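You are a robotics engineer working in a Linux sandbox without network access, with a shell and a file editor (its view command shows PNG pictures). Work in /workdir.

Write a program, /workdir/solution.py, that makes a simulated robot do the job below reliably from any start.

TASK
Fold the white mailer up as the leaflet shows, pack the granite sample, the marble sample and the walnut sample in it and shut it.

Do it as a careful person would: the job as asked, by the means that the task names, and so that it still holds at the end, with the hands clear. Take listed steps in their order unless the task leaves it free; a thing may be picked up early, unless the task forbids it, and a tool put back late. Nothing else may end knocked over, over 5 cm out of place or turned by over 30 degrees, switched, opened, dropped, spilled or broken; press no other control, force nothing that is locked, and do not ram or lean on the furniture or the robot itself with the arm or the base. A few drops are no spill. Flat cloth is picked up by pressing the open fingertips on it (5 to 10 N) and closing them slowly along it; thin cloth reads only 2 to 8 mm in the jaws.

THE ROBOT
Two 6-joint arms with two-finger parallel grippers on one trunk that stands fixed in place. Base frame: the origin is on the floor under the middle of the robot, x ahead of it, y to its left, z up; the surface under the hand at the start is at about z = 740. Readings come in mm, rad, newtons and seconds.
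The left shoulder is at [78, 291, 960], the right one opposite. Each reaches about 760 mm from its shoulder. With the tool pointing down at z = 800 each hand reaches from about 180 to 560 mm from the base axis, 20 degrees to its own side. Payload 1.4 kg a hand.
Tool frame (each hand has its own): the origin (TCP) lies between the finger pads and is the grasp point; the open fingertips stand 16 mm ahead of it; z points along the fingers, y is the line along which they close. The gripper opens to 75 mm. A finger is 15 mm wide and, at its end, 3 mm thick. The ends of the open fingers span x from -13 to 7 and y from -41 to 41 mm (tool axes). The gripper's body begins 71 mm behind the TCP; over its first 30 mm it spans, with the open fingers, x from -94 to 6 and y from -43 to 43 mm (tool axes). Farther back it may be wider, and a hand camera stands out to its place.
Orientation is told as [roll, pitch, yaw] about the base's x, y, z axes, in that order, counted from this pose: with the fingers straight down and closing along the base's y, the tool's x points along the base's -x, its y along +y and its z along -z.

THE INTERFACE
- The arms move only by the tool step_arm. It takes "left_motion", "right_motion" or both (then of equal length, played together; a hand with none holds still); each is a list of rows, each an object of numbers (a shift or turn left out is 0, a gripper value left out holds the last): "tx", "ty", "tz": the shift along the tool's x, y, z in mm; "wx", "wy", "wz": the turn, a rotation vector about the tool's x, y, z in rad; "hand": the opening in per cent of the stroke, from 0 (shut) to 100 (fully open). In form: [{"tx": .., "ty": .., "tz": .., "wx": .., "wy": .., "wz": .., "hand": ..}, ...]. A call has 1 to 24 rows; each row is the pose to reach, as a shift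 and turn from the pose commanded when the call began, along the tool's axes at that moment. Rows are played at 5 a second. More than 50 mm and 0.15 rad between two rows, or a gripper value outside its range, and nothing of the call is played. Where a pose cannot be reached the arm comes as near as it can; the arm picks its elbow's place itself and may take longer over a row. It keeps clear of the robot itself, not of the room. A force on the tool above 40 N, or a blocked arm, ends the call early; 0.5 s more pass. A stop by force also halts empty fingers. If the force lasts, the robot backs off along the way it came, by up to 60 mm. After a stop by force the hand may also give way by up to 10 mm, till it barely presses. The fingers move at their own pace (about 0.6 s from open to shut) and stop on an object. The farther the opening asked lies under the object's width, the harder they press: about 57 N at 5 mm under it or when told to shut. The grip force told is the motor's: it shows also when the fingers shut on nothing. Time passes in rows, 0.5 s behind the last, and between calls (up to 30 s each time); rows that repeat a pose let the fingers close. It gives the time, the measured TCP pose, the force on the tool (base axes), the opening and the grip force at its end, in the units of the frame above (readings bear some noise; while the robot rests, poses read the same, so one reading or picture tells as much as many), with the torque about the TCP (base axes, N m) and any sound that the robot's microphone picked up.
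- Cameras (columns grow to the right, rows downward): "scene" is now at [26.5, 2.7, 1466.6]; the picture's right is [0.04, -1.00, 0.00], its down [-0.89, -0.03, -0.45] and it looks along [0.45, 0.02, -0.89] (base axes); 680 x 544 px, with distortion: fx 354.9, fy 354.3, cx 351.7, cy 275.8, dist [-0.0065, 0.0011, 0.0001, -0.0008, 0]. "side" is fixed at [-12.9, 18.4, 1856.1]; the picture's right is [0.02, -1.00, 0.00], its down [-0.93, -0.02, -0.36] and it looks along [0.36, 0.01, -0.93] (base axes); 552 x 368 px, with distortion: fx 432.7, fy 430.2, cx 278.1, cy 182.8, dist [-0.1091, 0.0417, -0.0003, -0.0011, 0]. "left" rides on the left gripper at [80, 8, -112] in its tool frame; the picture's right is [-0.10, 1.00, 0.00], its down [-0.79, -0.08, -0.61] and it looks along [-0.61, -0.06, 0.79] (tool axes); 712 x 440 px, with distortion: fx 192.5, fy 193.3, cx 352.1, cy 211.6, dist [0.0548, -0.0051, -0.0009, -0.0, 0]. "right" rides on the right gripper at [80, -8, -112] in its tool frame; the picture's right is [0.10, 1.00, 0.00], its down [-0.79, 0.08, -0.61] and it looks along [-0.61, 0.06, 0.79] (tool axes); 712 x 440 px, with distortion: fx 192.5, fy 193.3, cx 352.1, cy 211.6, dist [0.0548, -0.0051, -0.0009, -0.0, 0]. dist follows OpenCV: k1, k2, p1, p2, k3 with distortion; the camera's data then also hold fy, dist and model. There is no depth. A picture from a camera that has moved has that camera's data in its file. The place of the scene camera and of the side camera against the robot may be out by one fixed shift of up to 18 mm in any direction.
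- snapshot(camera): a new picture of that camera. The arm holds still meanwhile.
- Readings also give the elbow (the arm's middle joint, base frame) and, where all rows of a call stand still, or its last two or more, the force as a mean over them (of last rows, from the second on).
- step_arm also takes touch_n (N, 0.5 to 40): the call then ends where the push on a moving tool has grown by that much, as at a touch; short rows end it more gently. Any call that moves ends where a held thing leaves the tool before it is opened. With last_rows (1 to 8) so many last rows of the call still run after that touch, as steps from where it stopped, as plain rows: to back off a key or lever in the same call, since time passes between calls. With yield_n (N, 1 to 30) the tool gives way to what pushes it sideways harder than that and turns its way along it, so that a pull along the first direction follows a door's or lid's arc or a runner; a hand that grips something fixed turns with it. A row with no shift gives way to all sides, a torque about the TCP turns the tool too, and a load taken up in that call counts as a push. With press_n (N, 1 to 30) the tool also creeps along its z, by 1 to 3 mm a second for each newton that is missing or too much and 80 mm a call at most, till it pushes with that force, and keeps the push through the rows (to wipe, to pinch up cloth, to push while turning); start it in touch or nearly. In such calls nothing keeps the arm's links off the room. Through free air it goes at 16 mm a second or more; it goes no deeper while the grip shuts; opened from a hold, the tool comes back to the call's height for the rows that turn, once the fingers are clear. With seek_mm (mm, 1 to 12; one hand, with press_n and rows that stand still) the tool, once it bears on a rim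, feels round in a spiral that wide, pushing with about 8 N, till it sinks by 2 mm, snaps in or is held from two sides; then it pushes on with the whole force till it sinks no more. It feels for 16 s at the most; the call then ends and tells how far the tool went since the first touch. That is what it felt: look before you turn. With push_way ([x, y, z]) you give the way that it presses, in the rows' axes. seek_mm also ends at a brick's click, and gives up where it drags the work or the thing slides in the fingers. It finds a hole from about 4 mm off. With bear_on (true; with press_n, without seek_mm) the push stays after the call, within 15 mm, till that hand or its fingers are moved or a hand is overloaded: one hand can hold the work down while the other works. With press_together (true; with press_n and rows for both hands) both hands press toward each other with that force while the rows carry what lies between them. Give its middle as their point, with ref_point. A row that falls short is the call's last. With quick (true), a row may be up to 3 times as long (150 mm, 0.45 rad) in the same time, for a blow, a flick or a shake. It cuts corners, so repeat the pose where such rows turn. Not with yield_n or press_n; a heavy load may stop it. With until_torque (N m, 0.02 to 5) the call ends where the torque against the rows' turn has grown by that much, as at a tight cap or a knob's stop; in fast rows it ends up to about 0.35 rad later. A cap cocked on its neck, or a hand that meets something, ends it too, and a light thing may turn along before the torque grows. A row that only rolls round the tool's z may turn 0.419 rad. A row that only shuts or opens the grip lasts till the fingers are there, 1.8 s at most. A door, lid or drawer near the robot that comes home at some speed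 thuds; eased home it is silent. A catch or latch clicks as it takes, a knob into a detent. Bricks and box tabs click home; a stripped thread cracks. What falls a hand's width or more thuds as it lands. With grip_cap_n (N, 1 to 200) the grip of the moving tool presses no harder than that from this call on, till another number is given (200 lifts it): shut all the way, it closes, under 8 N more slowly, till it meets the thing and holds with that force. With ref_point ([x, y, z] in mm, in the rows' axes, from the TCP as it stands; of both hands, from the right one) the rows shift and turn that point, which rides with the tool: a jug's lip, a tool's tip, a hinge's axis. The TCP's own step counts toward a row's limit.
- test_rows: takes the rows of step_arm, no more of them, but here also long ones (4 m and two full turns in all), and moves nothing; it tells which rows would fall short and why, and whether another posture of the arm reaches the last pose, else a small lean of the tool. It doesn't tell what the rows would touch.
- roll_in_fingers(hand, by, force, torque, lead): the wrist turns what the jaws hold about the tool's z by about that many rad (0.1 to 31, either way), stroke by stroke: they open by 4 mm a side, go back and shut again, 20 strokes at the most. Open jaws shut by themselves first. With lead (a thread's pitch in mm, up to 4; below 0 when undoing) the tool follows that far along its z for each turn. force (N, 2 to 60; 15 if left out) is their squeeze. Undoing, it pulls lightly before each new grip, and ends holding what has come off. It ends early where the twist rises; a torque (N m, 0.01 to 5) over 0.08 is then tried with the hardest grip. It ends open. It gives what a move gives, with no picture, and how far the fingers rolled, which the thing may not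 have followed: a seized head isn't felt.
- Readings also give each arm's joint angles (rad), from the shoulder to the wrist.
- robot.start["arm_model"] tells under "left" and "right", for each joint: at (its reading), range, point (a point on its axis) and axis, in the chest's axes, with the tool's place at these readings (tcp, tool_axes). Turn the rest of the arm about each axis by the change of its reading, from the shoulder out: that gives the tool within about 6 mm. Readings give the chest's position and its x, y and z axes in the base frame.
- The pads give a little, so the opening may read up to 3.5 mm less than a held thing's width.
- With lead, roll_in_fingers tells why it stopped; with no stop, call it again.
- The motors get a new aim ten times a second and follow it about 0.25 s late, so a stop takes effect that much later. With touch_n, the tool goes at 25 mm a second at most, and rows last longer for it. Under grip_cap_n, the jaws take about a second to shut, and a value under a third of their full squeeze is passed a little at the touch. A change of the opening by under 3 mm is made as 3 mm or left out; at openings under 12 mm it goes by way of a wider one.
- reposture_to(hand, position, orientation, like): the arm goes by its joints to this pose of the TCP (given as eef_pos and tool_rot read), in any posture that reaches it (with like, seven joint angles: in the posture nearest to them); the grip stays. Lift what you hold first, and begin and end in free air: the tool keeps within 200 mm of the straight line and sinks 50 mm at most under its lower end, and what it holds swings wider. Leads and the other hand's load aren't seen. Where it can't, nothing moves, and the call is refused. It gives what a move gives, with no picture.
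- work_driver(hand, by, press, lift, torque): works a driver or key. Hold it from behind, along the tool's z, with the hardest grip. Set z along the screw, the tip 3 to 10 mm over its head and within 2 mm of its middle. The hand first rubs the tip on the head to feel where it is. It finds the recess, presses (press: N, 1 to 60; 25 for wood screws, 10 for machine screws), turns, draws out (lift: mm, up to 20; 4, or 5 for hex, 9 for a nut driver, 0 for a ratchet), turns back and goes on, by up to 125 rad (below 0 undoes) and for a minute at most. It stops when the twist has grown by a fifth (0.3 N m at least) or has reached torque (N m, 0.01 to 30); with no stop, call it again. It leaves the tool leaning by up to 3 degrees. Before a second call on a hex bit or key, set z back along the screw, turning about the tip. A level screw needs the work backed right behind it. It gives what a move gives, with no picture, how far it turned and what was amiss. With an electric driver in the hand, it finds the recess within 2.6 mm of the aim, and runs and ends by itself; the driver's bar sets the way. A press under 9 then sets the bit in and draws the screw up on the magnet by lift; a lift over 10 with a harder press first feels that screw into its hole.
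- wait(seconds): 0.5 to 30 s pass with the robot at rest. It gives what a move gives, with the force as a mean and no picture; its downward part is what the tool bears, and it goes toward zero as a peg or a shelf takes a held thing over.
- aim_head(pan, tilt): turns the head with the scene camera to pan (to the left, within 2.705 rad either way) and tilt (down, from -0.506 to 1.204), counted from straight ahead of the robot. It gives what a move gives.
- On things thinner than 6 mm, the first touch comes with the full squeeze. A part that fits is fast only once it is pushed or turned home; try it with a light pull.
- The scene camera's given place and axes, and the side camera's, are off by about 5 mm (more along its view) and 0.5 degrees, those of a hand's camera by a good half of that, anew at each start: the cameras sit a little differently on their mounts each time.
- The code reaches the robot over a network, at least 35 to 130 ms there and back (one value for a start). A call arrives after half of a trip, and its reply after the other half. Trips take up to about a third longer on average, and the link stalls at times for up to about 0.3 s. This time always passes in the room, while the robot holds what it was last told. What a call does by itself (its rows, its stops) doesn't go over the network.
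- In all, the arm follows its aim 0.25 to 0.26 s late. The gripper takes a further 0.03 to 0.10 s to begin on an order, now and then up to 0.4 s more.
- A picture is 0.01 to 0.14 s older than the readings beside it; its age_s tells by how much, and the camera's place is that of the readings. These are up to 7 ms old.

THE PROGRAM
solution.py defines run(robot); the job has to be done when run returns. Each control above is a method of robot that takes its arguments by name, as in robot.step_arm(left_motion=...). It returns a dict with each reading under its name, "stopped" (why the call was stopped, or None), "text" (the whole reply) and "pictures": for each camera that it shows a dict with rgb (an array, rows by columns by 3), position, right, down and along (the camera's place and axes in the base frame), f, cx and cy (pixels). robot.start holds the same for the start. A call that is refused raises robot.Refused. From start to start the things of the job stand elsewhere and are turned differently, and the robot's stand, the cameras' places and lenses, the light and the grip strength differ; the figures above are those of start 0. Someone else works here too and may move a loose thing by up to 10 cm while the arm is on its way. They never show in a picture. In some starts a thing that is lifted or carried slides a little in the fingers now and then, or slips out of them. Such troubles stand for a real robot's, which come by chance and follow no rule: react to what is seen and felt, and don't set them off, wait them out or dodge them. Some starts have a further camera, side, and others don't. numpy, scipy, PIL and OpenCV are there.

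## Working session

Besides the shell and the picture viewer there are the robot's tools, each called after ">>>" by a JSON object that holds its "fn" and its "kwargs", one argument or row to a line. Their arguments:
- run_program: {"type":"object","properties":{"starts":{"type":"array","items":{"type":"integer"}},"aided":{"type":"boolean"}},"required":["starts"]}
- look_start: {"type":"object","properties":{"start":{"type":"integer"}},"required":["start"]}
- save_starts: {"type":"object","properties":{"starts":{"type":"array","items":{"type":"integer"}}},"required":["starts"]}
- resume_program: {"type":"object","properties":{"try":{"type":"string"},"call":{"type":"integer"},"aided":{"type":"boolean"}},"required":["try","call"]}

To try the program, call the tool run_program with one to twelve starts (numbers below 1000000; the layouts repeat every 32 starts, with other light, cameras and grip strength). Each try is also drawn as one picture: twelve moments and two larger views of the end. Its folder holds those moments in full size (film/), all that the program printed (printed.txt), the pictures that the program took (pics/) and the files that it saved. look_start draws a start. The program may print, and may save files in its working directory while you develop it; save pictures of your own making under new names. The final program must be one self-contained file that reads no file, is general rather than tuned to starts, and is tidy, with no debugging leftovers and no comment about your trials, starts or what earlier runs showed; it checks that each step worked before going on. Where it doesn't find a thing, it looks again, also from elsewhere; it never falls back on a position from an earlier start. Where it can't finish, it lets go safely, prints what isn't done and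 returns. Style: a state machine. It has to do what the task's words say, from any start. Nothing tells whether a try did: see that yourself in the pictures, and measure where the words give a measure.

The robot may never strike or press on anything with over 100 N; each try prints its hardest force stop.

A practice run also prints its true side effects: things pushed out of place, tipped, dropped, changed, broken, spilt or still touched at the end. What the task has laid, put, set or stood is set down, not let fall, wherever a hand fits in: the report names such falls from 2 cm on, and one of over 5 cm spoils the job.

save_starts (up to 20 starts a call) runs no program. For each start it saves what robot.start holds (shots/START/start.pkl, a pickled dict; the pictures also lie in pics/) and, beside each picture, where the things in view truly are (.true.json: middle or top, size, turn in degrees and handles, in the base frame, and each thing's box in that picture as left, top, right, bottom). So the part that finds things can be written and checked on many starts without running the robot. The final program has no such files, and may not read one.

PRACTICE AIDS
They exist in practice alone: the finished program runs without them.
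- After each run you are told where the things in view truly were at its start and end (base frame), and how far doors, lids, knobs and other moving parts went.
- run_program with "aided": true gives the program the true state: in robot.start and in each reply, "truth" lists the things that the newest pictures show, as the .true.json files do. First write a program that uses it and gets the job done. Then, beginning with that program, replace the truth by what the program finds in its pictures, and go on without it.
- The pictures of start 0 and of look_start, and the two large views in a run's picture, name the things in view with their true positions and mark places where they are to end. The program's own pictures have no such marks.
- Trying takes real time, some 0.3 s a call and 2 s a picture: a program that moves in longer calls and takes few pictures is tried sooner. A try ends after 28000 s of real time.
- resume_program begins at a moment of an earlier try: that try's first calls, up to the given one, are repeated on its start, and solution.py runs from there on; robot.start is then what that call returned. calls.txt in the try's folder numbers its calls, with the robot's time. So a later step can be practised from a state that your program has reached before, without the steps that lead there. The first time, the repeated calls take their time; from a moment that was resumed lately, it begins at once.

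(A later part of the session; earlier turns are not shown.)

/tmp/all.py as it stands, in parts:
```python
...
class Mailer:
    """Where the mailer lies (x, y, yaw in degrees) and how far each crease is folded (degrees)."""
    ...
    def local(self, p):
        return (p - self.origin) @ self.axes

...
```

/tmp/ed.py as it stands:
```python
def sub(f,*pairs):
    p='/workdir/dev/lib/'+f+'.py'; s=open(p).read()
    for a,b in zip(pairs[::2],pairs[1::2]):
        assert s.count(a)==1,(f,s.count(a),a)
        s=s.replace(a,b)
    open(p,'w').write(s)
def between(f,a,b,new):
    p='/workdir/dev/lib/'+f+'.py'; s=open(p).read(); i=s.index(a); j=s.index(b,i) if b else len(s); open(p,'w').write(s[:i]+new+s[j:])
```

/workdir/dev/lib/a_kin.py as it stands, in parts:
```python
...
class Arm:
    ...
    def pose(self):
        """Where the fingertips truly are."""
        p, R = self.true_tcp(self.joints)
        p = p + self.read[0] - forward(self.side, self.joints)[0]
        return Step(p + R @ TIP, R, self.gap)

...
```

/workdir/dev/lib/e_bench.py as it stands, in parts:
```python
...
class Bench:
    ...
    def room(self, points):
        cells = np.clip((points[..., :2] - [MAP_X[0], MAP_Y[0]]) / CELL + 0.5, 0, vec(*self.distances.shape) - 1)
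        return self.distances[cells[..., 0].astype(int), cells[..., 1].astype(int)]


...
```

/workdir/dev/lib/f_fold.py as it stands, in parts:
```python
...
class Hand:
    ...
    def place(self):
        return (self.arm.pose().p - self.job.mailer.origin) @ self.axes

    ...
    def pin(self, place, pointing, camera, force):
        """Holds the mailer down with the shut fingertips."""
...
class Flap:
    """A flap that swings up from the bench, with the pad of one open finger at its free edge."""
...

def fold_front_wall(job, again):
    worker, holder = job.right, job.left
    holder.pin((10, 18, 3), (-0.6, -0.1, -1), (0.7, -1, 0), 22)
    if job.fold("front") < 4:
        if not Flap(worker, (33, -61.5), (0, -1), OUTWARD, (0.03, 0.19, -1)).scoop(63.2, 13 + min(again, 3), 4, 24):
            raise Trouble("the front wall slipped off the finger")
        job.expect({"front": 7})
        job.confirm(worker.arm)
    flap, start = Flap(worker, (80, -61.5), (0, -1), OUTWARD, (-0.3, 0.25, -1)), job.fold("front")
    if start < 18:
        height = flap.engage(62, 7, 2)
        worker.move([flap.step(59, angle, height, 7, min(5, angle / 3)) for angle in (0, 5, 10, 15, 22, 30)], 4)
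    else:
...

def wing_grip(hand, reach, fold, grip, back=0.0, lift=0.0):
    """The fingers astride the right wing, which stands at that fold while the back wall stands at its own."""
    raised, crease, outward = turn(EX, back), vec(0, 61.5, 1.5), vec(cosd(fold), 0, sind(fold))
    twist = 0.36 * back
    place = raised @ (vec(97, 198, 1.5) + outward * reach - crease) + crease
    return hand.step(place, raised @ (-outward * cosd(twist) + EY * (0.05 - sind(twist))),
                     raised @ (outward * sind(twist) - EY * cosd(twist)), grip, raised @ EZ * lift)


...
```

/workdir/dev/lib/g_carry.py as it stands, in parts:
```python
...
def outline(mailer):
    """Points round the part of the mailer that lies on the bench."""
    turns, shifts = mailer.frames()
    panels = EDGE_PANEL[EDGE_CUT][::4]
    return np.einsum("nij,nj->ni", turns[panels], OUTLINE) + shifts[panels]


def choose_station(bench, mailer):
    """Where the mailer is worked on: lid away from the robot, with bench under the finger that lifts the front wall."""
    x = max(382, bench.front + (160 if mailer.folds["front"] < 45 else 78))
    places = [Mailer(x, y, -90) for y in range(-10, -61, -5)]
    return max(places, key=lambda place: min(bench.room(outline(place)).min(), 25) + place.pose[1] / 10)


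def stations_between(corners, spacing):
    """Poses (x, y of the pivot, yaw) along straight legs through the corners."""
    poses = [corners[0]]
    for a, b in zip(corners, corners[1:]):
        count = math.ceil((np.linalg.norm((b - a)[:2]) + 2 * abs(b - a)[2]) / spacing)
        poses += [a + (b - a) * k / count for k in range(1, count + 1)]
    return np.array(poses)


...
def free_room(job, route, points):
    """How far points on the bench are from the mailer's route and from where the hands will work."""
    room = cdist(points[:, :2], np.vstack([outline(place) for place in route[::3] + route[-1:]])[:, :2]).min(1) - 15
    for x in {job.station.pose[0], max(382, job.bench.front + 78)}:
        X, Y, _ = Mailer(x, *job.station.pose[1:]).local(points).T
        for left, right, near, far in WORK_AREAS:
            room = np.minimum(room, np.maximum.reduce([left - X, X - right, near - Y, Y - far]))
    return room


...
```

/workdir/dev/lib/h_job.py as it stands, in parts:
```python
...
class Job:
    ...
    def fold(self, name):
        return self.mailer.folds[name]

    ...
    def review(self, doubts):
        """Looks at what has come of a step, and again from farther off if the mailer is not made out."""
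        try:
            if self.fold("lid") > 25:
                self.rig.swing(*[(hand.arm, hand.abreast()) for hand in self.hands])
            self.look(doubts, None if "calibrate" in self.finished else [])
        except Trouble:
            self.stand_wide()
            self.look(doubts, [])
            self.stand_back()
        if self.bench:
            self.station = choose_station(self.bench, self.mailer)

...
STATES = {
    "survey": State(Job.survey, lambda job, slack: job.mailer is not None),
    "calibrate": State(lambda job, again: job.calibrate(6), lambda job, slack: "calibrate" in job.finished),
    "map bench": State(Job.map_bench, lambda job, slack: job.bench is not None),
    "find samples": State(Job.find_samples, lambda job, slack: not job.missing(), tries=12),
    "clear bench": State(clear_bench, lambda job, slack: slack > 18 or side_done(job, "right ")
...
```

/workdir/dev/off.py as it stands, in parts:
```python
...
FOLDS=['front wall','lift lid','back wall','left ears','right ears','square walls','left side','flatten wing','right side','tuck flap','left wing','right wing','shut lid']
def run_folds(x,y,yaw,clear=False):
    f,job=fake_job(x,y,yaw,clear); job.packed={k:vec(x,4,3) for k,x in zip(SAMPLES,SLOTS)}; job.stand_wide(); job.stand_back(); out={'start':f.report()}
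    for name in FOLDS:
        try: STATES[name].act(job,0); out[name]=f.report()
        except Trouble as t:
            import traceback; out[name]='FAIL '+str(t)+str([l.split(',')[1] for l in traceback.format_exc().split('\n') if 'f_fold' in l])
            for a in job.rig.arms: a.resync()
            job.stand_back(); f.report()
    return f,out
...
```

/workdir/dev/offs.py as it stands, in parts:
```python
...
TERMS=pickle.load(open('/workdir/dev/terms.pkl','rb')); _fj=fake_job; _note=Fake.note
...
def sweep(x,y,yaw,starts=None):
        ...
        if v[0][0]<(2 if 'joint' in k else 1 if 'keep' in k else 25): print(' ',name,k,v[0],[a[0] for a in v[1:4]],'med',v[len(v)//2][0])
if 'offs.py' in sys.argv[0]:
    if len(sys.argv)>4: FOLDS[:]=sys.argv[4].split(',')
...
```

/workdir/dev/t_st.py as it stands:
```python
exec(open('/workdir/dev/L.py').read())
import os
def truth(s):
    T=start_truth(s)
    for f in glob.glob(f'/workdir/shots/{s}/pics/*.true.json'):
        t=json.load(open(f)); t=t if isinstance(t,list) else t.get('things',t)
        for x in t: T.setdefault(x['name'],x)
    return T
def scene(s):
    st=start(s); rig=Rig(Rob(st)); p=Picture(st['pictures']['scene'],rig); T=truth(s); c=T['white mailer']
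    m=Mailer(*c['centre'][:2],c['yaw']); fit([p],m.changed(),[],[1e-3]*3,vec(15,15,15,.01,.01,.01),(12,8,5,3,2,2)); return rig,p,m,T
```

```bash
cd /workdir/dev; cat lib/c_box.py lib/x_dev.py; cat mk.sh res.py ed.py sl.py
```

```text
# ---------------------------------------------------------------- the mailer

# The mailer's own axes: X along the front wall to the right, Y toward the lid, Z up; the origin is under the floor's
# middle. A panel is (parent, a point of its crease, the way it extends from there, its outline), all of the flat blank.
def mirrored(points, sx=-1, sy=1):
    return [(x * sx, y * sy) for x, y in points]


def both_halves(half):
    return half + mirrored(half)[::-1]


EAR = [(105, 63.5), (108, 63.5), (160, 65), (163.7, 69), (163.7, 106.8), (138.7, 120.6), (105, 123)]
WING = [(97, 127.4), (100.1, 127.6), (114.5, 132.2), (129.2, 144.4), (142, 161.3), (152, 178.4), (152.1, 219.1),
        (97, 238.4)]
PANELS = {
    "floor": (None, (0, 0), (0, 1), both_halves([(108.3, -61.5), (108.3, 61.5)])),
    "front": ("floor", (0, -61.5), (0, -1), both_halves([(105, -61.5), (105, -124.7), (10, -124.8), (7, -118), (2, -115)])),
    "back": ("floor", (0, 61.5), (0, 1), both_halves([(105, 61.5), (105, 124.5)])),
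    "lid": ("back", (0, 124.5), (0, 1), both_halves([(98.5, 124.5), (98.5, 244.3)])),
    "tuck": ("lid", (0, 244.3), (0, 1), both_halves([(93, 244.3), (93, 284.8), (86.7, 295.7), (75.5, 301.9)])),
}
for sx, end in ((-1, "left "), (1, "right ")):
    PANELS.update({
        end + "front ear": ("front", (105 * sx, 0), (sx, 0), mirrored(EAR, sx, -1)),
        end + "back ear": ("back", (105 * sx, 0), (sx, 0), mirrored(EAR, sx)),
        end + "wing": ("lid", (97 * sx, 0), (sx, 0), mirrored(WING, sx)),
        end + "outer": ("floor", (108.3 * sx, 0), (sx, 0),
                        mirrored([(108.3, -62), (171.3, -63), (171.3, 63), (108.3, 62)], sx)),
        end + "top": (end + "outer", (171.3 * sx, 0), (sx, 0),
                      mirrored([(171.3, -61), (178, -59.1), (178, 59.1), (171.3, 61)], sx)),
        end + "inner": (end + "top", (178 * sx, 0), (sx, 0),
                        mirrored([(178, -59.1), (241.3, -56), (241.3, 56), (178, 59.1)], sx)),
    })


NAMES = list(PANELS)
CREASES = np.array([(*PANELS[name][1], 1.5) for name in NAMES])
CREASE_AXES = np.array([(PANELS[name][2][1], -PANELS[name][2][0], 0.0) for name in NAMES])


def rides_on(name, other):
    return name is not None and (name == other or rides_on(PANELS[name][0], other))


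RIDES_ON = np.array([[rides_on(name, other) for other in NAMES] for name in NAMES])
PANEL_MAP = np.full((900, 1000), -1, np.int32)
for index, name in enumerate(NAMES):
    corners = np.round((np.array(PANELS[name][3]) + [250, 135]) * 2).astype(np.int32)
    cv2.fillPoly(PANEL_MAP, [corners], index)


def panel_at(flat):
    """The index of the panel at points of the flat blank, or -1."""
    cells = np.clip((flat[..., :2] + [250, 135]) * 2 + 0.5, 0, [999, 899]).astype(int)
    return PANEL_MAP[cells[..., 1], cells[..., 0]]


def panel_edges(spacing=6.0):
    """Points along all panels' edges: the panel, the place, the outward way, and whether the card is cut there."""
    rows = []
    for index, name in enumerate(NAMES):
        corners = np.array([(x, y, 1.5) for x, y in PANELS[name][3]])
        for a, b in zip(corners, np.roll(corners, -1, 0)):
            count = int(np.linalg.norm(b - a) / spacing - 0.3)
            for k in range(count):
                p, out = a + (b - a) * (k + 0.5) / count, cross(unit(b - a), EZ)
                out = out if panel_at(p - 2 * out) == index else -out
                other = int(panel_at(p + 1.2 * out))
                crease = other >= 0 and (PANELS[name][0] == NAMES[other] or PANELS[NAMES[other]][0] == name)
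                if not (abs(p[0]) > 240 and 19 < abs(p[1]) < 46):
                    rows.append((index, p, out, not crease))
    return [np.array(column) for column in zip(*rows)]


EDGE_PANEL, EDGE_PLACE, EDGE_OUT, EDGE_CUT = panel_edges()


class Mailer:
    """Where the mailer lies (x, y, yaw in degrees) and how far each crease is folded (degrees)."""

    def __init__(self, x, y, yaw, folds=()):
        self.pose = vec(x, y, yaw)
        self.folds = {name: 0.0 for name in NAMES} | dict(folds)

    @property
    def origin(self):
        return vec(*self.pose[:2], TABLE)

    @property
    def axes(self):
        return turn(EZ, self.pose[2])

    def at(self, X, Y, Z):
        return self.origin + self.axes @ vec(X, Y, Z)

    def local(self, p):
        return (p - self.origin) @ self.axes

    def changed(self, folds=()):
        return Mailer(*self.pose, self.folds | dict(folds))

    def frames(self):
        """For each panel, the rotation and shift that take its points from the flat blank to the base frame."""
        turns, shifts = [self.axes], [self.origin]
        for name, crease, axis in list(zip(NAMES, CREASES, CREASE_AXES))[1:]:
            parent, fold = NAMES.index(PANELS[name][0]), turn(axis, self.folds[name])
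            turns.append(turns[parent] @ fold)
            shifts.append(turns[parent] @ (crease - fold @ crease) + shifts[parent])
        return np.array(turns), np.array(shifts)

    def points(self, name, flat):
        """Base-frame places of points (X, Y, Z of the flat blank) on a panel."""
        turns, shifts = self.frames()
        return np.asarray(flat, float) @ turns[NAMES.index(name)].T + shifts[NAMES.index(name)]

    def distance_from(self, other):
        """The farthest that a corner of the floor lies from where the other mailer has it."""
        return max(np.linalg.norm(self.at(X, Y, 0) - other.at(X, Y, 0)) for X in (-108, 108) for Y in (-61, 61))


import base64, sys, pickle, time, zlib, traceback
np.set_printoptions(precision=1,suppress=True,linewidth=200)
TN={'front wall':'front','back wall':'back','lid':'lid','tuck flap':'tuck'}
for e in('left ','right '): TN.update({e+'front ear':e+'front ear',e+'back ear':e+'back ear',e+'outer wall':e+'outer',e+'wall top':e+'top',e+'inner wall':e+'inner',e+'lid wing':e+'wing'})
def short(n): return ''.join(w[0] for w in n.split()) if ' ' in n else n
RESUME=None; STOP=None; PICS=[]; SAVES={}; D=type('D',(),dict(n=0,truth={},job=None,clock=0,t0=time.time()))
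def say(*a):
    with open('log.txt','a') as f: print(f'[{D.n}]',*a,file=f)
class Proxy:
    def __init__(s,r,start): s.r=r; s.start=start; s.Refused=r.Refused
    def __getattr__(s,k):
        def call(**kw):
            D.n+=1; r=getattr(s.r,k)(**kw); D.clock=r.get('clock',D.clock)
            if k=='snapshot': D.truth.update({t['name']:t for t in r.get('truth') or []})
            else:
                extra=[l for l in r['text'].split('\n') if l.strip() and (':' not in l or not l.startswith(('left_','right_','left joints','right joints','clock','chest','head','stops so')))]
                if extra: say('   !',k,str(extra)[:230])
                TRACE.append((D.n,k,{x:r.get(x) for x in r if x.startswith(('left_','right_'))},[(a.aim,a.trim) for a in D.job.rig.arms]))
                if MARGIN and k=='step_arm': margin(s.r,r)
                if PEEK and D.n>=PEEK[0] and k=='step_arm': peek(r)
            return r
        return call
TRACE=[]; PEEK=None; MARGIN=False; LOW={}
def margin(robot,r):
    rig=D.job.rig; rig.take(r); a,b=rig.arms; d=b.read[0]-a.read[0]
    if np.linalg.norm(d)>300: return
    f=sys._getframe(); where=''
    while f:
        if f.f_code.co_name not in('margin','call','play','move','swing','<listcomp>','settle') and not where: where=f'{f.f_code.co_name}:{f.f_lineno}'
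        f=f.f_back
    D.n+=1; t=robot.test_rows(left_motion=[dict(zip(('tx','ty','tz'),map(float,a.read[1].T@vec(0,-k,0)))) for k in range(3,25,3)])['text']
    m=re.search(r'row (\d+)[^;]*other arm',t)
    if m: say('   MARGIN',where,3*int(m[1])-3)
def peek(r):
    job=D.job; job.rig.take(r); D.truth={}; f=sys._getframe(); where=''
    while f:
        if f.f_code.co_name not in('peek','call','play','move','swing','<listcomp>') and not where: where=f'{f.f_code.co_name}:{f.f_lineno}'
        f=f.f_back
    for c in PEEK[1]: job.rig.picture(getattr(job.rig,c,None))
    h=getattr(job,PEEK[2]); T={TN[k[13:]]:t['now'] for k,t in D.truth.items() if k[13:] in TN}; c=D.truth.get('white mailer')
    say('     ',where,h.place,(h.arm.force@h.axes).round().astype(int),f'g{h.arm.gap:.0f}',*[f'{short(k)}={v:.0f}' for k,v in T.items() if short(k) in PEEK[3].split()],c['centre'][:2]+[c['yaw']] if c else '')
def plain(v):
    if isinstance(v,Mailer): return ('M',v.pose.tolist(),{k:float(x) for k,x in v.folds.items()})
    if isinstance(v,Step): return ('St',[plain(x) for x in v])
    if isinstance(v,Sample): return ('Sa',v.p.tolist(),float(v.yaw))
    if isinstance(v,np.ndarray): return ('A',v.tolist())
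    if isinstance(v,dict): return {k:plain(x) for k,x in v.items()}
    if isinstance(v,(list,tuple)): return ('L',[plain(x) for x in v])
    return v.item() if isinstance(v,np.generic) else v
def rich(v):
    if isinstance(v,dict): return {k:rich(x) for k,x in v.items()}
    if not isinstance(v,tuple): return v
    return {'M':lambda:Mailer(*v[1],v[2]),'St':lambda:Step(*map(rich,v[1])),'Sa':lambda:Sample(vec(*v[1]),v[2]),'A':lambda:np.array(v[1]),'L':lambda:[rich(x) for x in v[1]]}[v[0]]()
def state_of(job,bench=True):
    r=job.rig
    return plain(dict(mailer=job.mailer,station=job.station,samples=job.samples,packed=job.packed,clicks=dict(job.clicks),tries=dict(job.tries),finished=list(job.finished),head=r.head_terms,
        reply={k:v for k,v in r.reply.items() if k not in('pictures','truth')},arms=[dict(terms=a.terms,trim=a.trim,command=a.command,aim=a.aim) for a in r.arms],
        bench=(job.bench.front,np.minimum(job.bench.distances,250).astype(np.uint8).tobytes()) if job.bench and bench else None))
def restore(job,s):
    for k in('mailer','station','samples','packed'): setattr(job,k,s[k])
    job.clicks=Counter({k+'side'*k.endswith(' '):v for k,v in s.get('clicks',{}).items()}); job.tries=Counter(s['tries']); job.finished=set(s['finished']); job.rig.head_terms[:]=s['head']; job.rig.take(s['reply'])
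    for a,d in zip(job.rig.arms,s['arms']): a.terms[:]=d['terms']; a.trim=d['trim']; a.command=tuple(d['command']); a.aim=d['aim']
    if s['bench']: job.bench=Bench.__new__(Bench); job.bench.front=s['bench'][0]; job.bench.distances=np.frombuffer(s['bench'][1],np.uint8).reshape(len(MAP_X),-1).astype(np.float32)
def _picture(self,arm=None):
    cam=arm.name if arm else 'scene'; c=self.robot.snapshot(camera=cam)['pictures'][cam]; d=dict(c)
    d['png']=cv2.imencode('.jpg',d.pop('rgb')[:,:,::-1],[cv2.IMWRITE_JPEG_QUALITY,96,cv2.IMWRITE_JPEG_SAMPLING_FACTOR,cv2.IMWRITE_JPEG_SAMPLING_FACTOR_444])[1]
    PICS.append(dict(cam=cam,pic=d,n=D.n,state=state_of(D.job,False),truth=dict(D.truth))); return Picture(c,self,arm)
def report(job):
    m=job.mailer
    if m is None: return ''
    T={TN[k[13:]]:t['now'] for k,t in D.truth.items() if k[13:] in TN and 'now' in t}; c=D.truth.get('white mailer')
    s=f"{m.pose}"+(f"/{vec(*c['centre'][:2],c['yaw'])}" if c else '')
    for k,v in m.folds.items():
        t=T.get(k,v)
        if max(abs(v),abs(t))>3 and not(k.split()[-1] in('outer','top','inner','ear') and abs(v-90)<3.5 and abs(t-90)<3.5): s+=f' {short(k)}={v:.0f}'+(f'/{t:.0f}' if k in T else '')
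    return s
def samples_text(job):
    s=''
    for k in SAMPLES:
        t=D.truth.get(k+' sample'); e=job.samples.get(k)
        s+=f' {k[:3]}='+(f'{vec(*e.p[:2],e.yaw).round()}' if e else f'in{job.packed[k][:2].round()}' if k in job.packed else '?')+(f"/{vec(*t['centre'],(t['yaw']+90)%180).round()}" if t else '')
    return s
def save():
    pickle.dump(dict(pics=PICS,saves=SAVES,trace=[plain(t) for t in TRACE]),open('log.pkl','wb'))
def instrument():
    global perform,track,locate_sample
    Rig.picture=_picture; _perform,_track,_locate,_let=perform,track,locate_sample,Job.let_go
    def perform(job,name):
        SAVES[D.n]=name,state_of(job)
        if name==STOP: raise Trouble('STOP')
        say('>>>',name,job.tries[name] or '',f't={D.clock:.0f} real={time.time()-D.t0:.0f}')
        try: _perform(job,name)
        finally: save()
        say('   =',report(job),samples_text(job) if name.split()[0] in('find','clear','pack') else '')
    def track(pictures,mailer,doubts):
        old=mailer.changed(); share=_track(pictures,mailer,doubts); d=mailer.distance_from(old)
        if share<.8 or d>3: say(f'   track {len(pictures)} share {share:.2f} moved {d:.1f}',mailer.pose)
        return share
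    def locate_sample(pictures,mailer,kind,near,reach=30):
        s,sure=_locate(pictures,mailer,kind,near,reach); t=D.truth.get(kind+' sample')
        if reach!=30: say('   locate',kind,vec(*s.p[:2],s.yaw),f'{sure:.2f}',vec(*t['centre'],(t['yaw']+90)%180) if t else '')
        return s,sure
    def let_go(job):
        say('   TROUBLE',traceback.format_exc().strip().split('\n')[-1],[l.split(', in ')[-1]+l.split(',')[1][5:] for l in traceback.format_exc().split('\n') if ', in ' in l][2:5]); _let(job)
    Job.let_go=let_go
def run(robot):
    instrument(); name='survey'; s=None
    if RESUME: D.n,name,s=pickle.loads(zlib.decompress(base64.b64decode(RESUME))); s=rich(s)
    job=D.job=Job(Proxy(robot,s['reply'] if s else robot.start))
    if s: restore(job,s)
    try:
        if 'begin' in globals(): name=begin(job,name)
        while name and job.tries[name]<STATES[name].tries:
            perform(job,name); name=next_state(job,name)
    except (Trouble,robot.Refused) as t: say('END',t)
    except Exception: say(traceback.format_exc())
    SAVES[D.n]=name,state_of(job); save(); say('FINISHED' if not name else 'STOPPED at '+name,f't={D.clock:.0f} real={time.time()-D.t0:.0f}'); print('end',name,dict(job.tries-Counter(list(STATES))))
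#!/bin/bash
# mk.sh [extra files]: dev build; mk.sh final: the final program
cd /workdir/dev
if [ "$1" = final ]; then cat lib/[a-w]_*.py > ../solution.py; else cat lib/[a-w]_*.py lib/x_dev.py "$@" > ../solution.py; fi
python3 -m py_compile ../solution.py
# res.py RUNDIR CALL [STOPSTATE] [extra.py]: dev build that resumes there
import sys,pickle,zlib,base64,os,glob
d=glob.glob(f'/workdir/runs/{sys.argv[1]}*')[0]; n=int(sys.argv[2]); name,s=pickle.load(open(d+'/log.pkl','rb'))['saves'][n]
open('/tmp/res_.py','w').write(f"RESUME={base64.b64encode(zlib.compress(pickle.dumps((n,name,s))))!r}\nSTOP={(sys.argv[3] if len(sys.argv)>3 else None)!r}\n")
os.system('/workdir/dev/mk.sh /tmp/res_.py '+' '.join(sys.argv[4:])); print(os.path.basename(d),n,name)
def sub(f,*pairs):
    p='/workdir/dev/lib/'+f+'.py'; s=open(p).read()
    for a,b in zip(pairs[::2],pairs[1::2]):
        assert s.count(a)==1,(f,s.count(a),a)
        s=s.replace(a,b)
    open(p,'w').write(s)
def between(f,a,b,new):
    p='/workdir/dev/lib/'+f+'.py'; s=open(p).read(); i=s.index(a); j=s.index(b,i) if b else len(s); open(p,'w').write(s[:i]+new+s[j:])
# sl.py RUN: short summary of dev logs
import sys,glob,re
for d in sorted(glob.glob(f'/workdir/runs/{sys.argv[1]}_*'),key=lambda d:int(d.split('start')[1])):
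    try: L=open(d+'/log.txt').read().split('\n')
    except OSError: print(d,'no log'); continue
    out=[]
    for l in L:
        m=re.match(r'\[(\d+)\] >>> (.*?) (\d*) t=',l)
        if m and m[3]: out.append(f'{m[2]}#{m[3]}@{m[1]}')
        elif 'TROUBLE' in l: out.append('T'+re.sub(r'\s+TROUBLE.*?(Trouble|Refused):','',l.split(" ['")[0])[:75]+str(re.findall(r"'(\w+ \d+)'",l)[:2]).replace("'",''))
        elif 'heard' in l: out.append(l.split(']')[0]+']'+re.search(r"heard: ([^']*)",l)[1])
        elif re.search('END|FINISHED|STOPPED|Error',l): out.append(l[:90])
    print(d.split('_')[1],'|',' | '.join(out)[:int(sys.argv[2]) if len(sys.argv)>2 else 900])
```

```bash
cd /workdir/dev; for a in "462 -10 -90" "455 -10 -80" "455 -30 -80" "455 -60 -80" "455 -10 -75" "410 -10 -90" "410 -10 -86" "382 -10 -90"; do echo "== $a"; timeout 250 python3 offs.py $a "front wall"; done
```

```text
== 462 -10 -90
  front wall links (-1, 6, 'scoop:133') [2, 3, 3] med 7
== 455 -10 -80
  front wall links (17, 6, 'engage:126') [20, 23, 23] med 26
== 455 -30 -80
  front wall links (17, 6, 'engage:126') [20, 23, 23] med 26
== 455 -60 -80
  front wall links (16, 6, 'engage:126') [20, 23, 23] med 26
== 455 -10 -75
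  front wall links (16, 6, 'engage:126') [20, 23, 23] med 28
== 410 -10 -90
  front wall links (11, 6, 'scoop:133') [16, 16, 19] med 21
== 410 -10 -86
  front wall links (18, 6, 'scoop:133') [22, 24, 25] med 27
== 382 -10 -90
  front wall links (16, 6, 'scoop:133') [20, 22, 24] med 27
```

```bash
cd /workdir/dev; cat L.py; cat > /tmp/t4.py <<'E'
import sys,re
exec(open('/workdir/dev/offs.py').read().replace("if 'offs.py' in sys.argv[0]","if 0"))
SRC=open('/workdir/dev/lib/f_fold.py').read(); i=SRC.index('def fold_front_wall'); j=SRC.index('def wing_grip'); SRC=SRC[i:j]
FOLDS[:]=['front wall']
def variant(subs,*poses):
    s=SRC
    for a,b in subs: assert a in s; s=s.replace(a,b)
    exec(compile('\n'*160+s,'f_fold_v','exec'),globals()); STATES['front wall']=STATES['front wall']._replace(act=fold_front_wall)
    for p in poses: print(subs,p); sweep(*p,starts=list(TERMS)[::2])
P=(460,-10,-90),(455,-10,-82),(382,-10,-90)
variant([],*P)
variant([('(-0.6, -0.1, -1)','(-0.8, -0.1, -1)')],*P)
variant([('(-0.6, -0.1, -1)','(-0.7, -0.25, -1)')],*P)
variant([('(33, -61.5)','(38, -61.5)')],*P)
E
timeout 550 python3 /tmp/t4.py
```

```text
# load the library for offline work
import glob,pickle,time,json,sys
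for f in sorted(glob.glob('/workdir/dev/lib/[a-w]_*.py')): exec(compile(open(f).read(),f,'exec'))
np.set_printoptions(precision=2,suppress=True,linewidth=170)
class Rob:
    def __init__(s,st): s.start=st
def pic_of(rig,e):
    d=dict(e['pic']); d['rgb']=cv2.imdecode(d['png'],1)[:,:,::-1]; rig.take(e['read'])
    return Picture(d,rig,getattr(rig,e['cam'],None))
def draw(p,m,sc=2,reach=1.5):
    im=cv2.resize(p.rgb[:,:,::-1],None,fx=sc,fy=sc,interpolation=cv2.INTER_CUBIC); e=Edges(p,m); o,f=e.measure(reach)
    for uv,ok,r in zip(e.pixels,f,e.ridge): cv2.circle(im,tuple(((uv+.5)*sc-.5).round().astype(int).tolist()),1,((255,120,0) if r else (0,200,0)) if ok else (0,0,255),-1)
    return im
def sheet(ims,cols,name='a'):
    h=max(i.shape[0] for i in ims); w=max(i.shape[1] for i in ims)
    ims=[cv2.copyMakeBorder(i,0,h-i.shape[0],0,w-i.shape[1],0) for i in ims]; cols=min(cols,len(ims))
    while len(ims)%cols: ims.append(ims[0]*0)
    cv2.imwrite(f'/workdir/view/{name}.png',np.vstack([np.hstack(ims[i:i+cols]) for i in range(0,len(ims),cols)]))
def start(s): return pickle.load(open(f'/workdir/shots/{s}/start.pkl','rb'))
def start_truth(s):
    T=json.load(open(glob.glob(f'/workdir/shots/{s}/pics/*scene.true.json')[0])); T=T if isinstance(T,list) else T.get('things',T)
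    return {t['name']:t for t in T}
TN={'front wall':'front','back wall':'back','lid':'lid','tuck flap':'tuck'}
for e in('left ','right '): TN.update({e+'front ear':e+'front ear',e+'back ear':e+'back ear',e+'outer wall':e+'outer',e+'wall top':e+'top',e+'inner wall':e+'inner',e+'lid wing':e+'wing'})
def short(n): return ''.join(w[0] for w in n.split()) if ' ' in n else n
[] (460, -10, -90)
  front wall links (3, 35, 'scoop:133') [3, 3, 5] med 7
[] (455, -10, -82)
  front wall links (20, 49, 'scoop:133') [21, 21, 22] med 24
[] (382, -10, -90)
  front wall links (20, 13, 'scoop:133') [22, 24, 24] med 26
[('(-0.6, -0.1, -1)', '(-0.8, -0.1, -1)')] (460, -10, -90)
  front wall links (17, 35, 'scoop:133') [17, 18, 18] med 21
[('(-0.6, -0.1, -1)', '(-0.8, -0.1, -1)')] (455, -10, -82)
[('(-0.6, -0.1, -1)', '(-0.8, -0.1, -1)')] (382, -10, -90)
[('(-0.6, -0.1, -1)', '(-0.7, -0.25, -1)')] (460, -10, -90)
  front wall links (10, 48, 'scoop:133') [12, 12, 13] med 15
[('(-0.6, -0.1, -1)', '(-0.7, -0.25, -1)')] (455, -10, -82)
[('(-0.6, -0.1, -1)', '(-0.7, -0.25, -1)')] (382, -10, -90)
[('(33, -61.5)', '(38, -61.5)')] (460, -10, -90)
  front wall links (7, 35, 'scoop:133') [7, 7, 9] med 11
[('(33, -61.5)', '(38, -61.5)')] (455, -10, -82)
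  front wall links (22, 13, 'engage:126') [23, 24, 25] med 26
[('(33, -61.5)', '(38, -61.5)')] (382, -10, -90)
  front wall links (24, 13, 'scoop:133') [26, 28, 28] med 30
```

```bash
cd /workdir/dev; cat > /tmp/e.py <<'E'
exec(open('/workdir/dev/ed.py').read())
between('g_carry','def choose_station','def stations_between','''def choose_station(bench, flat):
    """Where the mailer is worked on, with the lid away from the robot.

    A flat blank needs bench under the finger that lifts its front wall; far out, it is turned to keep the arms apart.
    """
    x = max(382, bench.front + (153 if flat else 78))
    places = [Mailer(x, y, -90 + (x - 382) / 9) for y in range(-10, -61, -5)]
    return max(places, key=lambda place: min(bench.room(outline(place)).min(), 25) + place.pose[1] / 10)


''')
sub('g_carry','''    for x in {job.station.pose[0], max(382, job.bench.front + 78)}:
        X, Y, _ = Mailer(x, *job.station.pose[1:]).local(points).T
''','''    for station in (job.station, choose_station(job.bench, flat=False)):
        X, Y, _ = station.local(points).T
''')
sub('h_job','choose_station(self.bench, self.mailer)','choose_station(self.bench, flat=self.fold("front") < 45)')
sub('f_fold','holder.pin((10, 18, 3), (-0.6, -0.1, -1), (0.7, -1, 0), 22)','holder.pin((10 + 4 * again, 18, 3), (-0.7, -0.1, -1), (0.7, -1, 0), 22)',
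 'Flap(worker, (33, -61.5)','Flap(worker, (35, -61.5)')
E
python3 /tmp/e.py && grep -n choose_station *.py lib/*.py /tmp/t3.py; for a in "453 -10 -82" "470 -10 -85" "453 -50 -82" "403 -10 -88" "382 -10 -90"; do echo "== $a"; timeout 250 python3 offs.py $a "front wall"; done; sed -i 's/for name in FOLDS:/for name in FOLDS[:int(__import__("os").environ.get("NF",99))]:/' off.py; NF=1 python3 off.py 453 -10 -82 clear; echo; NF=1 python3 off.py 382 -10 -90 clear
```

```text
t_plan.py:7:    rig,p,m,T=scene(s); f,job=fake_job(*m.pose,False,s); job.bench=Bench(p,m); job.station=choose_station(job.bench,m)
t_plan.py:27:        job.expect({k:90 for k in NAMES[1:] if k not in('lid','tuck') and 'wing' not in k}); job.station=choose_station(job.bench,job.mailer)
lib/g_carry.py:38:def choose_station(bench, flat):
lib/g_carry.py:224:    for station in (job.station, choose_station(job.bench, flat=False)):
lib/h_job.py:76:            self.station = choose_station(self.bench, flat=self.fold("front") < 45)
/tmp/t3.py:11:    job.station=choose_station(job.bench,m); job.stand_wide(); job.stand_back(); f.report(); out=f'{front} {m.pose.round().astype(int)}'
== 453 -10 -82
  front wall links (22, 6, 'engage:126') [25, 27, 28] med 30
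== 470 -10 -85
  front wall links (16, 6, 'scoop:133') [19, 19, 20] med 23
== 453 -50 -82
  front wall links (21, 6, 'engage:126') [25, 27, 28] med 31
== 403 -10 -88
  front wall links (24, 6, 'scoop:133') [27, 29, 30] med 33
== 382 -10 -90
  front wall links (24, 6, 'scoop:133') [28, 30, 31] med 34
rows 235 calls 28
-180 1 99 | -150 -11 98 | -120 -13 97 | -90 -8 91 | -60 -3 81 | -30 -93 88 | 0 -91 -5 | 30 -84 -6 | 60 -67 -35 | 
rows 240 calls 28
-180 0 100 | -150 -11 100 | -120 -12 99 | -90 -2 93 | -60 -2 28 | -30 -91 89 | 0 -90 -5 | 30 -83 -6 | 60 -61 -39 | 
```

```bash
cd /workdir/dev; sed -i 's/choose_station(job.bench,m)/choose_station(job.bench,True)/; s/choose_station(job.bench,job.mailer)/choose_station(job.bench,False)/' t_plan.py /tmp/t3.py; timeout 500 python3 t_plan.py 1 8 9 20 2>&1 | cut -c1-400; ./mk.sh
```

```text
1 y0=-10  room=138 >[524  23 171]ad >[450 -10 278]ad  lead[382 -10 270] 3s
8 y0=-10  room=150 >[450 -10 -82]ab  lead[382 -10 -90] 1s
9 y0=-60 g[420 350]  room=10 >[450 -60 -82]ab  lead[382 -10 -90] 1s
20 y0=-10  room=163 >[450 -10 -82]ba  lead[382 -10 -90] 1s
```

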